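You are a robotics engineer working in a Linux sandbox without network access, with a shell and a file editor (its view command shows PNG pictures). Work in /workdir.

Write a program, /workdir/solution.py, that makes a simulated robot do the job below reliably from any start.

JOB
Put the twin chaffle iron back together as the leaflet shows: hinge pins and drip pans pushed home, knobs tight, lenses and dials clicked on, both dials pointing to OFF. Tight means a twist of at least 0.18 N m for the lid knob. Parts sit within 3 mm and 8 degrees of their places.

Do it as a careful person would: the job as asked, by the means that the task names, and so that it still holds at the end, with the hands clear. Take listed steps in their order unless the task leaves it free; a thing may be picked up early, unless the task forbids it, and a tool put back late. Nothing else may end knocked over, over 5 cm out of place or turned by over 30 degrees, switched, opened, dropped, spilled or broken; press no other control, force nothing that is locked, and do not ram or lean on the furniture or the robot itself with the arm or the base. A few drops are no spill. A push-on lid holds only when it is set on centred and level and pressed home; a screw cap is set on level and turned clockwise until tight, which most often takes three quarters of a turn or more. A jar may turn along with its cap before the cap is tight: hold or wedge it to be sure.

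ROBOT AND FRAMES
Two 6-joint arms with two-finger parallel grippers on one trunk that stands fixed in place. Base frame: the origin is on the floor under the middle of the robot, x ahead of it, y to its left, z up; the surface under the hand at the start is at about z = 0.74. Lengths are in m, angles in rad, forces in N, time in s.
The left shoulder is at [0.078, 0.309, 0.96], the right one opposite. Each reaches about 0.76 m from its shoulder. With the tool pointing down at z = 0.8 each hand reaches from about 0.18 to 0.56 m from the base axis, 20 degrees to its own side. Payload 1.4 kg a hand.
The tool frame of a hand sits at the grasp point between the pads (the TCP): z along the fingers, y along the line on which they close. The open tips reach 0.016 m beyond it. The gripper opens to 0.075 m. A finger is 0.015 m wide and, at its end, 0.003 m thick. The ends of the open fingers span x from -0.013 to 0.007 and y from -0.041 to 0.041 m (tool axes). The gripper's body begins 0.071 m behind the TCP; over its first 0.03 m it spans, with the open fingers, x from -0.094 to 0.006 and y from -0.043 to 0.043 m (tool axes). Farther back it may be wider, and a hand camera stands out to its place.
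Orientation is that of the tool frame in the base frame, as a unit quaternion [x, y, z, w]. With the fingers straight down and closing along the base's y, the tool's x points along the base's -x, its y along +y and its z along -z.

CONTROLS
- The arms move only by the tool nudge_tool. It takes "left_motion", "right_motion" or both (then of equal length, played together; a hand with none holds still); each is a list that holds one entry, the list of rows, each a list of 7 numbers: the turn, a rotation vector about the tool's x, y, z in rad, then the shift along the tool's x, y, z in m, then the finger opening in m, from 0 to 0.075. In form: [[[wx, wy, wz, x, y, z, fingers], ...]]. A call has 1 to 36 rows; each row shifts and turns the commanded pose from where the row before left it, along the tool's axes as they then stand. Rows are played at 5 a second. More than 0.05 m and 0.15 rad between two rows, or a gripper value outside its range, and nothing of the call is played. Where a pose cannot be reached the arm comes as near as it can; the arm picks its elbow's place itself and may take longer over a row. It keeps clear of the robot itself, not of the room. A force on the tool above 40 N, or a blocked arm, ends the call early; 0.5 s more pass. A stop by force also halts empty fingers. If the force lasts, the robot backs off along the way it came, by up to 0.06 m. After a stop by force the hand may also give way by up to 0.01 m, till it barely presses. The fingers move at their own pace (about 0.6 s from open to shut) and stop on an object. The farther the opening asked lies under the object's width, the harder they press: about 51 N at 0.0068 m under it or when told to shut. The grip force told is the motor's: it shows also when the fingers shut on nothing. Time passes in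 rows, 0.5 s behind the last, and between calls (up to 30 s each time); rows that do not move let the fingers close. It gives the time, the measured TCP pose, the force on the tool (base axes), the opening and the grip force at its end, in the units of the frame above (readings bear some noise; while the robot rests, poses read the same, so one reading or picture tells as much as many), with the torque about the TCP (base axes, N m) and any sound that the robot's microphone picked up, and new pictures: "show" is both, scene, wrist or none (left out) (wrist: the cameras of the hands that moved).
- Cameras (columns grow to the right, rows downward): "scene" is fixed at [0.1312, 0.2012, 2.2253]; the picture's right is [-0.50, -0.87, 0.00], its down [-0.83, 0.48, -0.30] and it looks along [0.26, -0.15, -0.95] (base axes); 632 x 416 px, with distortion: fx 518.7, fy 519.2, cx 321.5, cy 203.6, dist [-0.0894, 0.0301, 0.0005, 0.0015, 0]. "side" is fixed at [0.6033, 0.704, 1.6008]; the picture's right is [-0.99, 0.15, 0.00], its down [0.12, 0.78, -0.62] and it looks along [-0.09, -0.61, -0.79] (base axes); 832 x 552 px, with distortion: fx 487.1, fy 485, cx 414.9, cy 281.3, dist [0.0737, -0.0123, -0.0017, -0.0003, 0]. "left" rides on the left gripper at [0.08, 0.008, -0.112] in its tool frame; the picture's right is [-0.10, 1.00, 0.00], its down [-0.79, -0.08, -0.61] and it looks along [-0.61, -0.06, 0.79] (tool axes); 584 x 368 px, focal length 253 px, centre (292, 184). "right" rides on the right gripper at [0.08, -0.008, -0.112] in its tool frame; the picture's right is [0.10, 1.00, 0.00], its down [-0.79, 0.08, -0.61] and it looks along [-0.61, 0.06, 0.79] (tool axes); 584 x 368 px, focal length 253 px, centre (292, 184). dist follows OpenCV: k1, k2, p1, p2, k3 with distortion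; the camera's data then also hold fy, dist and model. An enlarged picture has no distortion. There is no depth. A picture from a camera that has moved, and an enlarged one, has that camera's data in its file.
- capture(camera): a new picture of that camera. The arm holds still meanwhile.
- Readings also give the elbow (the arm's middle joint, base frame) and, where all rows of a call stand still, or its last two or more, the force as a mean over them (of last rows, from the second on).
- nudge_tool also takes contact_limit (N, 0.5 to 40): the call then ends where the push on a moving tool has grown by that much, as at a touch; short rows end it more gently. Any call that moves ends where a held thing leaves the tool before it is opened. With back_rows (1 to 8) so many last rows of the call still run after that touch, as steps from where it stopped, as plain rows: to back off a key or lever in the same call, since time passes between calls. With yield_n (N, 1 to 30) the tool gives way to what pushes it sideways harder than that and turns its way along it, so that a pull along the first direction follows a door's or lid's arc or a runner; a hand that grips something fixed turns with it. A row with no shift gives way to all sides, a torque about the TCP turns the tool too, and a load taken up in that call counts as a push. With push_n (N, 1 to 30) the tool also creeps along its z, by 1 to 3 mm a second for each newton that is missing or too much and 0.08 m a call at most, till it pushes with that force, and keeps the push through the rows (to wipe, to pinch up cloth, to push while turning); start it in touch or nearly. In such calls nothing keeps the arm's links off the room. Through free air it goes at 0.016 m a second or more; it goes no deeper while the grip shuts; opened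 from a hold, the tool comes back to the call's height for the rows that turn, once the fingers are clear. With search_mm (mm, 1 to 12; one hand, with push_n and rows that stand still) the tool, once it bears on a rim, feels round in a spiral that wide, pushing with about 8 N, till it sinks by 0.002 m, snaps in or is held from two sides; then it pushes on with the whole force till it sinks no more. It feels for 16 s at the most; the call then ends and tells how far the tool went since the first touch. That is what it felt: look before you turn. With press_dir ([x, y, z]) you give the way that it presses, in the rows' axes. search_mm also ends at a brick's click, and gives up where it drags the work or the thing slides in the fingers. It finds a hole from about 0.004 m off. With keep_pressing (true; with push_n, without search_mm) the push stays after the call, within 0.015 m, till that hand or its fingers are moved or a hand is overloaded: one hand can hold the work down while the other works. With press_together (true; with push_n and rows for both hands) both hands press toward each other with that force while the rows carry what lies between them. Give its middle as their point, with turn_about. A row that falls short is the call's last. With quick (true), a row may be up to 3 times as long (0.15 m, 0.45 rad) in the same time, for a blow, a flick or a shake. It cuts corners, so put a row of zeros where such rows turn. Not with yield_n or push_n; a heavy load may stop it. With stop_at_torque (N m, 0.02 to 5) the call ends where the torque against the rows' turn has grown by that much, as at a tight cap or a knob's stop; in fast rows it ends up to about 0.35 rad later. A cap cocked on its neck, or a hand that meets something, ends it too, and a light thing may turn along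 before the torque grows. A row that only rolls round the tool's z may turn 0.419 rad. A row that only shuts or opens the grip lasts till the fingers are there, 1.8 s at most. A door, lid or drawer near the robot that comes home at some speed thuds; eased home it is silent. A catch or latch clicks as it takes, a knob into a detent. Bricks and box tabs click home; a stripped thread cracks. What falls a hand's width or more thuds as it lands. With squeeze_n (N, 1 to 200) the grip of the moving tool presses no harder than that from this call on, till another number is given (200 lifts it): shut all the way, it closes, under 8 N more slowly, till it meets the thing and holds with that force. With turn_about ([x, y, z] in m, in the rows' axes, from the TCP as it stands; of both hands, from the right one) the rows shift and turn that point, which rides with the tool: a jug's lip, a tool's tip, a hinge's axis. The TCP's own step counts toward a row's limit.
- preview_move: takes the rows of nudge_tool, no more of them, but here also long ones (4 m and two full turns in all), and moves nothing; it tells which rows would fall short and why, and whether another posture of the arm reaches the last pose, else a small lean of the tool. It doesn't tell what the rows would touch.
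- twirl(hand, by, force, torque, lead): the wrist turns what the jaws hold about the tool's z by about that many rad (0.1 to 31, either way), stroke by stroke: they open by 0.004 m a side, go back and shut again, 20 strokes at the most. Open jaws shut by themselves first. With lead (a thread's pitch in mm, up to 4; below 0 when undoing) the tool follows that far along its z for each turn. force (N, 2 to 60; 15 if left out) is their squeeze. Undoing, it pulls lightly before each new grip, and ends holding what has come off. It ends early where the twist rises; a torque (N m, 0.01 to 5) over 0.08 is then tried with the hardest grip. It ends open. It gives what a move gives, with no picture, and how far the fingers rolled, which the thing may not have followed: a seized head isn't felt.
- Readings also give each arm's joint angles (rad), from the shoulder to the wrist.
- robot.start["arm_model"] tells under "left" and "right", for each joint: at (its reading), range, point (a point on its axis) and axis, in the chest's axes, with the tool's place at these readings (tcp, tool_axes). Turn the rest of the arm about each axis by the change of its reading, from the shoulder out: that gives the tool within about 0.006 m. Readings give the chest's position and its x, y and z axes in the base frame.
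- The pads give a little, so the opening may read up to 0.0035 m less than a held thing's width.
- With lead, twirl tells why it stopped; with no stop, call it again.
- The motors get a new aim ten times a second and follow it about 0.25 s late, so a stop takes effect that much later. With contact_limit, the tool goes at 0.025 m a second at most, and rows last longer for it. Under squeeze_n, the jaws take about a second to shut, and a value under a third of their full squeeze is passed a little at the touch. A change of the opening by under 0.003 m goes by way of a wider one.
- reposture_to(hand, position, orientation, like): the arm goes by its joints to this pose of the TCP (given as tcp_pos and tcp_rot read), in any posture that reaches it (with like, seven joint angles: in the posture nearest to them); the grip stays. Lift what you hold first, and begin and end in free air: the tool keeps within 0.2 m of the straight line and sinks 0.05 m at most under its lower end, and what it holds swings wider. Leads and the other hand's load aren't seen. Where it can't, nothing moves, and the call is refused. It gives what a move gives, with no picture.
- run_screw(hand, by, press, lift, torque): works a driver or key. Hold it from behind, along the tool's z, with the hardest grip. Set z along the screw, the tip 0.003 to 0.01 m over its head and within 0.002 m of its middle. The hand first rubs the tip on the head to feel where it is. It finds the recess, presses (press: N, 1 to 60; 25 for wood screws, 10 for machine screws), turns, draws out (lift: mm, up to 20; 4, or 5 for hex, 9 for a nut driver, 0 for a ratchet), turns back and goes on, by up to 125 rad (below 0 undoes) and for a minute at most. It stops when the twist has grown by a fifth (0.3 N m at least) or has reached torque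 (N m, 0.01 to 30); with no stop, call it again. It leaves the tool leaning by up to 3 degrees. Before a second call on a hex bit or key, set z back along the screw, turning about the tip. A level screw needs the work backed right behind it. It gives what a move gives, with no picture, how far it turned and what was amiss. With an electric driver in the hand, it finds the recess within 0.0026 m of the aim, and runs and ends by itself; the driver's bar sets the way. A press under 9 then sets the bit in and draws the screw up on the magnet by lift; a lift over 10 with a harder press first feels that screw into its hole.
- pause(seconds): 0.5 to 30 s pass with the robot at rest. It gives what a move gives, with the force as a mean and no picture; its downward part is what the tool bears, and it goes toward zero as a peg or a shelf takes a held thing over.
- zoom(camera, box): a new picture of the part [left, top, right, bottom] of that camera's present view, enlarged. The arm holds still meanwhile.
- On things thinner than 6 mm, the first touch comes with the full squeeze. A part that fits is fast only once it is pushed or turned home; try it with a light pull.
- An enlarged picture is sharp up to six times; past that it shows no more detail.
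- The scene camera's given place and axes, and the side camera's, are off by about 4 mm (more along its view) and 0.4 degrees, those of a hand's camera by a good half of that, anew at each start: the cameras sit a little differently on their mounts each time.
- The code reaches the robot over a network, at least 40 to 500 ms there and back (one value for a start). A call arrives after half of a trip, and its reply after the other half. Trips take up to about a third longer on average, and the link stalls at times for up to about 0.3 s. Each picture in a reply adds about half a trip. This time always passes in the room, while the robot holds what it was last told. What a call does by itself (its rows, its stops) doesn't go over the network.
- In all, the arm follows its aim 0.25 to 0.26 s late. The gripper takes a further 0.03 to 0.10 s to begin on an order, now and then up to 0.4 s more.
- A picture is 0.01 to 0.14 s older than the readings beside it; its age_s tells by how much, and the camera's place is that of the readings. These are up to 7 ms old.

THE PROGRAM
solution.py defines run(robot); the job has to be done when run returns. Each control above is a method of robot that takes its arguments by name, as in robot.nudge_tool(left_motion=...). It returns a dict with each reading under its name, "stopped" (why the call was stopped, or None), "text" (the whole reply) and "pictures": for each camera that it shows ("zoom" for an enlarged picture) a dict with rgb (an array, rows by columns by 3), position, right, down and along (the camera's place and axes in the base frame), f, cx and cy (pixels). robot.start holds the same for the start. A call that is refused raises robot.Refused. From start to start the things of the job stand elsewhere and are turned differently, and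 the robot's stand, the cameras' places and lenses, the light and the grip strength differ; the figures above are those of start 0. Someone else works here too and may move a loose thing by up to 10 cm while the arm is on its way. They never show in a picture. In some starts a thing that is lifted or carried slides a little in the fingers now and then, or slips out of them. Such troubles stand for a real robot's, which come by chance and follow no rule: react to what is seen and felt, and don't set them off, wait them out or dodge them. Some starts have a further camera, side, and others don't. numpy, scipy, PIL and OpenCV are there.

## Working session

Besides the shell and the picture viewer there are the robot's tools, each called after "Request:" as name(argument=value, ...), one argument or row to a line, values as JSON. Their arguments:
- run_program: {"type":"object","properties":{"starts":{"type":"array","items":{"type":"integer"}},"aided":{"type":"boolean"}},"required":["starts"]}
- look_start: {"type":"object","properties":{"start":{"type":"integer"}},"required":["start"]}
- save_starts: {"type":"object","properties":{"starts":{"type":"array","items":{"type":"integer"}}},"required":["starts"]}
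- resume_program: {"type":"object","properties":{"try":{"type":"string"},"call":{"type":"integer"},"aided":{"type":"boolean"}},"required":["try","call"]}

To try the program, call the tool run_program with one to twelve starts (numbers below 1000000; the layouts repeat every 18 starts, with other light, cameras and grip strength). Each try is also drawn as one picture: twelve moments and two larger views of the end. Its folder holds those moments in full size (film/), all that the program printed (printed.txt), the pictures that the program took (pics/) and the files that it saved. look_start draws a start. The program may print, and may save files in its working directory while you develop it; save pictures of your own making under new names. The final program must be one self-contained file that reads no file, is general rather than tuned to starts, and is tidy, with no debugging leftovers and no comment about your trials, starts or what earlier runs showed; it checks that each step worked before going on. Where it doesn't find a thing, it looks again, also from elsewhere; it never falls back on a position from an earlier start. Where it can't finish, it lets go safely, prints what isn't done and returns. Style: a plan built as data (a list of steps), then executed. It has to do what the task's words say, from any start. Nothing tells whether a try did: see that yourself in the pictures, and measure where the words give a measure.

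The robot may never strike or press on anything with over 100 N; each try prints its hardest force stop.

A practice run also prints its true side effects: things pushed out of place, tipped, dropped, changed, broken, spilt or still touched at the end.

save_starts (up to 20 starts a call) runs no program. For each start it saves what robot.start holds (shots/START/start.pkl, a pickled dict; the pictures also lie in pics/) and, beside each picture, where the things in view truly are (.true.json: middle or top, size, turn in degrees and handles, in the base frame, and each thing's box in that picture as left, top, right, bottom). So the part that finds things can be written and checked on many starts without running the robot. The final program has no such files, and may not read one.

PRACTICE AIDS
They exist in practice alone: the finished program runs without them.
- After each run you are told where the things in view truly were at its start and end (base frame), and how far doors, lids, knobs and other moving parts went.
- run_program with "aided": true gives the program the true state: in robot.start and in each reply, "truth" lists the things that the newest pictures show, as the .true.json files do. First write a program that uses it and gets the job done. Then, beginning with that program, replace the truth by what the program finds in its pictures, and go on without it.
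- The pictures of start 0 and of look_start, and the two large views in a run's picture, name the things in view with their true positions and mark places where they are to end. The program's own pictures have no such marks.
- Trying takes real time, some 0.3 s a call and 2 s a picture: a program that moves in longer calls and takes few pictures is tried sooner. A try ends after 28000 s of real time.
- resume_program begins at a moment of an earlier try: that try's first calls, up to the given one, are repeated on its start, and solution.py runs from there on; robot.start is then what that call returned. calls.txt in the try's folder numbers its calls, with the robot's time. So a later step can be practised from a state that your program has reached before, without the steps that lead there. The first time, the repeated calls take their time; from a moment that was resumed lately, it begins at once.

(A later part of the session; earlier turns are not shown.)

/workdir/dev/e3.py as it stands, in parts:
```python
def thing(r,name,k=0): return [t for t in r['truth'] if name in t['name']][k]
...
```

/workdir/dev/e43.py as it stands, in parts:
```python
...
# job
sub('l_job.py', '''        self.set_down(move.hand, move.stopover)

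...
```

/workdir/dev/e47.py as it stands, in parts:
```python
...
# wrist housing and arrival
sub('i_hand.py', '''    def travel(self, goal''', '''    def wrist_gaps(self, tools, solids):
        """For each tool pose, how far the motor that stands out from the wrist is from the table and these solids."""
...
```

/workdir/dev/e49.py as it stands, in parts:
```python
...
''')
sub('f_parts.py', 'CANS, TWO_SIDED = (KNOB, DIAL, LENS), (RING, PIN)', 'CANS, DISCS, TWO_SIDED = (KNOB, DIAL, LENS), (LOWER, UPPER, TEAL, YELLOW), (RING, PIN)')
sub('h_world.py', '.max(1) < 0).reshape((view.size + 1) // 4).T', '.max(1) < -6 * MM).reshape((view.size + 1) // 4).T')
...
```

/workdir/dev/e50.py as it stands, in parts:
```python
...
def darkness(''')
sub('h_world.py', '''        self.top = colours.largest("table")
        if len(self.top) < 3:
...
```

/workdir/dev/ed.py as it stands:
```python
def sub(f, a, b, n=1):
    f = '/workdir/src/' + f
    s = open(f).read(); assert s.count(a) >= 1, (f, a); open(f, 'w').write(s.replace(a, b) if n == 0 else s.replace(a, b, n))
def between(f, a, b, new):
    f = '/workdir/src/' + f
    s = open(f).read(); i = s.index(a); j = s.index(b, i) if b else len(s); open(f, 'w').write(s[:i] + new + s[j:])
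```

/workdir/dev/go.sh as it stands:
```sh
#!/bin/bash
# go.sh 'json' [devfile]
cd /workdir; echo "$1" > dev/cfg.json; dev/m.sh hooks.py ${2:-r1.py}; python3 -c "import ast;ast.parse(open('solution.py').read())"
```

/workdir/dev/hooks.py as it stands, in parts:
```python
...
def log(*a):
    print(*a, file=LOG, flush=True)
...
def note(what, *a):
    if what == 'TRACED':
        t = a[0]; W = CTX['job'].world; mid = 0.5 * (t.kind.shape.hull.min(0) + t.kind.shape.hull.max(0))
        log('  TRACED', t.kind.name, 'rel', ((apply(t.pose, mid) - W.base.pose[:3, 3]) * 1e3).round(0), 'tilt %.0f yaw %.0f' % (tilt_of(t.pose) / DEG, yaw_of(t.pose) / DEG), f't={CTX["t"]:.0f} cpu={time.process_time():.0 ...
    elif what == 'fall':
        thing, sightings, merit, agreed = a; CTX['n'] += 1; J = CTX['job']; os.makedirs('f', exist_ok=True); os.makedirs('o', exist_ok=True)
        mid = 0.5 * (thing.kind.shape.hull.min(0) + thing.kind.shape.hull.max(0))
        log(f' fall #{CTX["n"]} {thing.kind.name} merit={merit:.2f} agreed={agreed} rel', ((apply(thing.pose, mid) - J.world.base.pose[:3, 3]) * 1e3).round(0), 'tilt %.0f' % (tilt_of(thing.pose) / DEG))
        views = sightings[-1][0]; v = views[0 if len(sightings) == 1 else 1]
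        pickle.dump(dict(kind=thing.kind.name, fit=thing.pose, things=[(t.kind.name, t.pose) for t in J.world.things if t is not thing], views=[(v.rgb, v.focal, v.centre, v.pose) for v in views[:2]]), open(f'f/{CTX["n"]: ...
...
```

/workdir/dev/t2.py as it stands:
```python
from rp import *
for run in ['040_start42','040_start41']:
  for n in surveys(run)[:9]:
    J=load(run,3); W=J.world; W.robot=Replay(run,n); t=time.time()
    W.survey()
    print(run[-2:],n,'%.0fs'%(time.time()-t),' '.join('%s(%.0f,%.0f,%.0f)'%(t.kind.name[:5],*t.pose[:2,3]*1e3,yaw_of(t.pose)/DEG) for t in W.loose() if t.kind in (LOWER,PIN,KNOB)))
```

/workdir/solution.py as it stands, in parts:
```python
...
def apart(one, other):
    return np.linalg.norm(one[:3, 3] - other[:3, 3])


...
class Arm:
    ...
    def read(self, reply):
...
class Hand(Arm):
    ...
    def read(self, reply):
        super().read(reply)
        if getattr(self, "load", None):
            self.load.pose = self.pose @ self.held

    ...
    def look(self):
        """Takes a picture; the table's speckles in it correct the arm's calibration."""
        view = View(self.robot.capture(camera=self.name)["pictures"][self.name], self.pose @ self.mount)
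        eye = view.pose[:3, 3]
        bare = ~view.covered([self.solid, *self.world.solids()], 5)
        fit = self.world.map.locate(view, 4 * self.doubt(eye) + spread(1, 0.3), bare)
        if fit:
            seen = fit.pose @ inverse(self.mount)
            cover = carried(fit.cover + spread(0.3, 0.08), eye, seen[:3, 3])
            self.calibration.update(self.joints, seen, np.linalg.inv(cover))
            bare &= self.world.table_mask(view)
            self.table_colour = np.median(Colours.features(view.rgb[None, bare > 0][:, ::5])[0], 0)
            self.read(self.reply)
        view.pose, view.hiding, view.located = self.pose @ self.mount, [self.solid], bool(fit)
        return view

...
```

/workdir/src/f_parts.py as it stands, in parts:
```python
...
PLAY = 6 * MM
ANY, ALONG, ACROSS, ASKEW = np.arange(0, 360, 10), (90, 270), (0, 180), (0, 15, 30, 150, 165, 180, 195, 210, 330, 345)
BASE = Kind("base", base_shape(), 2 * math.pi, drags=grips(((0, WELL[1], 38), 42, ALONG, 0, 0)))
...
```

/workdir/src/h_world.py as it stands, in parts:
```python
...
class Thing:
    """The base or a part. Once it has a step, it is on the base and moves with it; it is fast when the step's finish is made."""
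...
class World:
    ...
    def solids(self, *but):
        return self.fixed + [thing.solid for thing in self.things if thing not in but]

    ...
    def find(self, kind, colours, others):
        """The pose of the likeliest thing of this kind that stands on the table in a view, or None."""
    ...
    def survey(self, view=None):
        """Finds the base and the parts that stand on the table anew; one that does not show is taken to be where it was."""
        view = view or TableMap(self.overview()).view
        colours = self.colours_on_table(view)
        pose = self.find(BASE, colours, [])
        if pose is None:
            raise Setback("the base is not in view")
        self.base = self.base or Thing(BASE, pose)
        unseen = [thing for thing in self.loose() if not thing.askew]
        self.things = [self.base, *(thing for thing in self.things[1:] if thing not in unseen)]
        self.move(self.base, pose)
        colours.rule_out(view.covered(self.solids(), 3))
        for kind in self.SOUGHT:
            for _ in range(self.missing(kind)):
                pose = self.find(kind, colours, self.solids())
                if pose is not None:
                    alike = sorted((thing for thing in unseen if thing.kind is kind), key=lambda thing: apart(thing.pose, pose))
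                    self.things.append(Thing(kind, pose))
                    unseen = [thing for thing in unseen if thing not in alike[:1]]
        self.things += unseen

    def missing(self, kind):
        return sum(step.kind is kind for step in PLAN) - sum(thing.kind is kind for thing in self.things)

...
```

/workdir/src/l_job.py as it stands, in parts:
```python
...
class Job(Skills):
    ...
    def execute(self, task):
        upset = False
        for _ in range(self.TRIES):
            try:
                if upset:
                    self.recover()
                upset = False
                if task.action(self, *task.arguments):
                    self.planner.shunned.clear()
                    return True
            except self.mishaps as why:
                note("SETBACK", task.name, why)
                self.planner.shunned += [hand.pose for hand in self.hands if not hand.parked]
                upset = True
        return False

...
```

View /tmp/a.png

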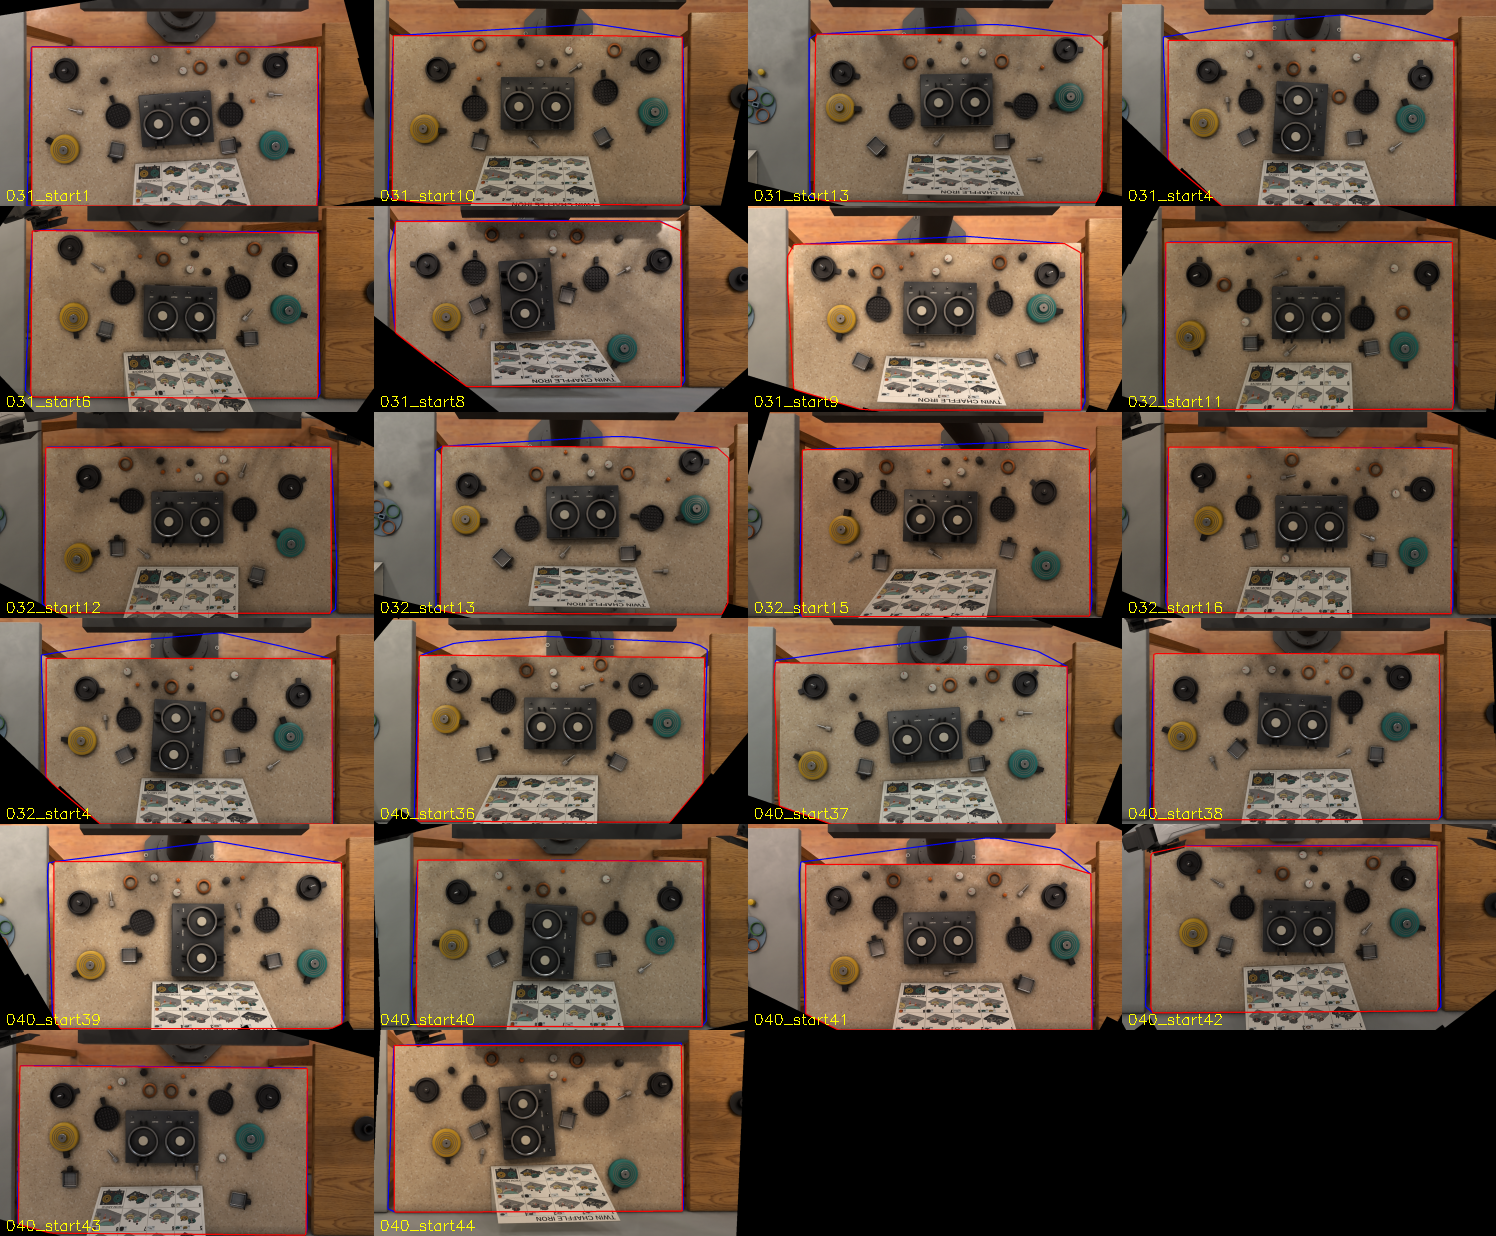

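```bash
cd /workdir/dev; cat > e51.py <<'EOF'
from ed import *
between('h_world.py', '''        for kind in self.SOUGHT:
            for _ in range(self.missing(kind)):
                pose = self.find''', '''        self.things += unseen''', '''        known = [thing.kind for thing in unseen]
        wanted = [(rank >= known.count(kind), kind) for kind in self.SOUGHT for rank in range(self.missing(kind))]
        for _, kind in sorted(wanted, key=lambda want: want[0]):
            pose = self.find(kind, colours, self.solids())
            if pose is not None:
                alike = sorted((thing for thing in unseen if thing.kind is kind), key=lambda thing: apart(thing.pose, pose))
                self.things.append(Thing(kind, pose))
                unseen = [thing for thing in unseen if thing not in alike[:1]]
''')
sub('h_world.py', '"""Finds the base and the parts that stand on the table anew; one that does not show is taken to be where it was."""',
 '"""Finds the base and the standing parts anew, known ones first; one that does not show is taken to be where it was."""')
sub('l_job.py', '''                note("SETBACK", task.name, why)
''', '''                note("SETBACK", task.name, why)
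                print(f"Setback while trying to {task.name}: {why}")
''')
sub('i_hand.py', '''        view.pose, view.hiding, view.located = self.pose @ self.mount, [self.solid], bool(fit)
''', '''        view.pose, view.hiding = self.pose @ self.mount, [self.solid]
        note("located", view, bool(fit))
''')
EOF
python3 e51.py; python3 - <<'EOF'
s=open('/workdir/dev/hooks.py').read()
s=s.replace("    if what == 'TRACED':","    if what == 'located':\n        a[0].located = a[1]\n    elif what == 'TRACED':",1)
open('/workdir/dev/hooks.py','w').write(s)
EOF
cat > build.py <<'EOF'
import ast,glob,re,sys
src=''.join(open(f).read() for f in sorted(glob.glob('/workdir/src/[a-z]_*.py')))
L=src.split('\n'); drop=set()
def isnote(n): return isinstance(n,ast.Expr) and isinstance(n.value,ast.Call) and getattr(n.value.func,'id','')=='note'
for n in ast.walk(ast.parse(src)):
    if isnote(n) or isinstance(n,ast.If) and not n.orelse and all(map(isnote,n.body)): drop|=set(range(n.lineno-1,n.end_lineno))
out='\n'.join(l for i,l in enumerate(L) if i not in drop)
assert 'note(' not in out
T=ast.parse(out)
# unused names
for f in ast.walk(T):
    if isinstance(f,ast.FunctionDef):
        st={n.id for n in ast.walk(f) if isinstance(n,ast.Name) and isinstance(n.ctx,ast.Store)}|{a.arg for a in f.args.args}
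        ld={n.id for n in ast.walk(f) if isinstance(n,ast.Name) and isinstance(n.ctx,ast.Load)}
        u=st-ld-{'_','self'}
        if u: print('unused in',f.name,u)
for n in ast.walk(T):
    names=[n.name] if isinstance(n,(ast.FunctionDef,ast.ClassDef)) else [n.attr] if isinstance(n,ast.Attribute) and isinstance(n.ctx,ast.Store) else [n.id] if isinstance(n,ast.Name) and isinstance(n.ctx,ast.Store) and n.id.isupper() else [(a.asname or a.name) for a in n.names] if isinstance(n,(ast.Import,ast.ImportFrom)) else []
    for k in names:
        if len(re.findall(r'\b'+k+r'\b',out))<2 and not k.startswith('__'): print('once',k)
print(len(out.split('\n')),'lines; longest',max(map(len,out.split('\n'))), 'over 130:',sum(len(l)>130 for l in out.split('\n')))
open(sys.argv[1] if len(sys.argv)>1 else '/workdir/solution.py','w').write(out)
EOF
python3 build.py; python3 t2.py 2>&1 | cut -c1-200
```

```text
once ASKEW
2829 lines; longest 145 over 130: 24
42 3 6s lower(445,-299,-89) lower(418,178,-69) lid k(285,-2,-162) lid k(356,48,-127) hinge(533,223,139) hinge(343,-407,-120)
42 136 5s lower(336,124,-73) lower(445,-299,-89) lid k(285,-2,-131) lid k(356,48,-162) hinge(533,223,139) hinge(343,-408,-119)
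42 155 5s lower(336,124,-73) lower(445,-299,-89) lid k(285,-2,-167) lid k(356,48,-18) hinge(533,223,139) hinge(343,-408,-120)
42 187 6s lower(336,124,-73) lower(445,-299,-89) lid k(285,-2,158) lid k(357,52,135) hinge(533,223,139) hinge(343,-408,-120)
42 206 5s lower(336,124,-73) lower(445,-299,-89) lid k(285,-2,88) lid k(358,51,-26) hinge(533,223,139) hinge(343,-408,-119)
42 263 5s lower(336,124,-73) lower(324,369,-1) lid k(285,-2,-22) lid k(364,55,107) hinge(533,223,139) hinge(343,-407,-119)
42 282 5s lower(336,124,-73) lower(324,369,5) lid k(285,-2,17) lid k(364,55,-144) hinge(533,223,139) hinge(343,-407,-119)
42 313 4s lower(336,124,-73) lower(324,369,-86) lid k(285,-2,-50) lid k(365,59,-141) hinge(533,223,139) hinge(343,-407,-119)
42 332 5s lower(336,124,-73) lower(324,369,5) lid k(285,-2,-22) lid k(365,59,-104) hinge(533,223,139) hinge(343,-407,-119)
41 3 5s lower(575,330,-84) lower(451,-230,93) lid k(396,14,-179) lid k(314,-308,-178) hinge(718,47,97) hinge(374,347,139)
41 163 5s lower(575,330,-84) lower(336,-227,140) lid k(396,14,178) lid k(314,-308,4) hinge(718,47,97) hinge(375,348,135)
41 193 5s lower(575,330,-84) lower(336,-227,140) lid k(396,14,1) lid k(314,-308,-177) hinge(718,47,97) hinge(375,348,135)
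41 229 5s lower(575,330,-84) lower(336,-227,140) lid k(378,26,37) lid k(314,-308,172) hinge(721,48,100) hinge(375,348,135)
41 258 5s lower(575,330,-84) lower(336,-227,140) lid k(378,26,72) lid k(314,-308,-153) hinge(721,48,100) hinge(375,348,135)
41 270 5s lower(575,330,-84) lower(336,-227,140) lid k(378,26,37) lid k(314,-308,4) hinge(721,48,100) hinge(375,348,135)
41 299 5s lower(575,330,-84) lower(336,-227,140) lid k(378,26,144) lid k(314,-308,28) hinge(718,47,97) hinge(375,348,135)
41 600 4s lid k(378,26,-175) lid k(314,-308,-9) hinge(718,47,97) hinge(374,347,139) lower(575,330,-84) lower(451,-230,93)
41 616 4s lid k(378,26,-179) lid k(314,-308,-153) hinge(718,48,97) hinge(375,348,135) lower(575,330,-84) lower(451,-230,93)
```

```bash
cd /workdir/dev; python3 - <<'EOF'
from ed import *
sub('f_parts.py','ANY, ALONG, ACROSS, ASKEW = np.arange(0, 360, 10), (90, 270), (0, 180), (0, 15, 30, 150, 165, 180, 195, 210, 330, 345)','ANY, ALONG, ACROSS = np.arange(0, 360, 10), (90, 270), (0, 180)')
EOF
cd ..; dev/go.sh '{"drop":0.0,"pics":1,"fits":0}'; cat > dev/sum.sh <<'EOF'
#!/bin/bash
for d in /workdir/runs/$1_start*; do echo "== ${d##*/}"; grep -E "SETBACK|FAULT|LOST|DROPPED|GAVEUP|END|leant|TRUTH-ODD|rror" $d/log.txt | sed 's/; the commanded pose is now the measured one//; s/ was stopped: stopped in row [0-9]* (.* hand)//; s/SETBACK fit the/SB/; s/ call=[0-9]*//' | cut -c1-170; grep "TRUTH " $d/log.txt | tail -1 | python3 -c "
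import sys,re,math
S={'ring':(74,14,38),'lower':(74,-4.2,52),'upper':(74,24,80),'lid':(74,27.5,77),'pin':(82.4,90,71),'pan':(74,-88,20),'knob':(74,14,103),'dial':(120,-82,43),'lens':(28,-82,41)}
o=[]
for n,x,y,z,a,t in re.findall(r'([a-z ]+)\((-?\d+),(-?\d+),(-?\d+)\|(-?\d+),(\d+)\)',sys.stdin.read()):
    k=[k for k in S if k in n][-1]; s=S[k]; d=math.dist((abs(int(x)),int(y),int(z)),s); o.append((round(d,1),k,int(a) if k in('dial','lid','upper','lower','pan') else 0))
print('  n',len(o),'worst',sorted(o)[-3:],'yaw',max([abs(a) for _,_,a in o] or [0]))"; done
EOF
chmod +x dev/sum.sh; dev/sum.sh 040 | grep -E "==|worst"
```

```text
== 040_start36
  n 15 worst [(2.2, 'lower', 0), (2.2, 'ring', 0), (2.2, 'upper', 0)] yaw 2
== 040_start37
  n 15 worst [(2.2, 'dial', 3), (2.2, 'pan', 0), (3.2, 'pan', 0)] yaw 3
== 040_start38
  n 15 worst [(1.4, 'ring', 0), (1.4, 'upper', 0), (1.8, 'lid', 0)] yaw 3
== 040_start39
  n 15 worst [(1.4, 'upper', -1), (1.8, 'lower', 0), (2.2, 'upper', -1)] yaw 2
== 040_start40
  n 15 worst [(2.0, 'upper', 0), (2.2, 'pan', 1), (2.2, 'upper', 1)] yaw 1
== 040_start41
  n 15 worst [(1.9, 'pin', 0), (2.0, 'upper', 0), (2.2, 'knob', 0)] yaw 2
== 040_start42
  n 15 worst [(1.4, 'ring', 0), (1.5, 'lid', 0), (2.0, 'upper', -1)] yaw 1
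== 040_start43
  n 15 worst [(2.5, 'lid', 0), (3.0, 'upper', -1), (3.2, 'knob', 0)] yaw 1
== 040_start44
  n 15 worst [(1.4, 'lens', 0), (1.4, 'pan', 0), (2.0, 'pan', 0)] yaw 1
```

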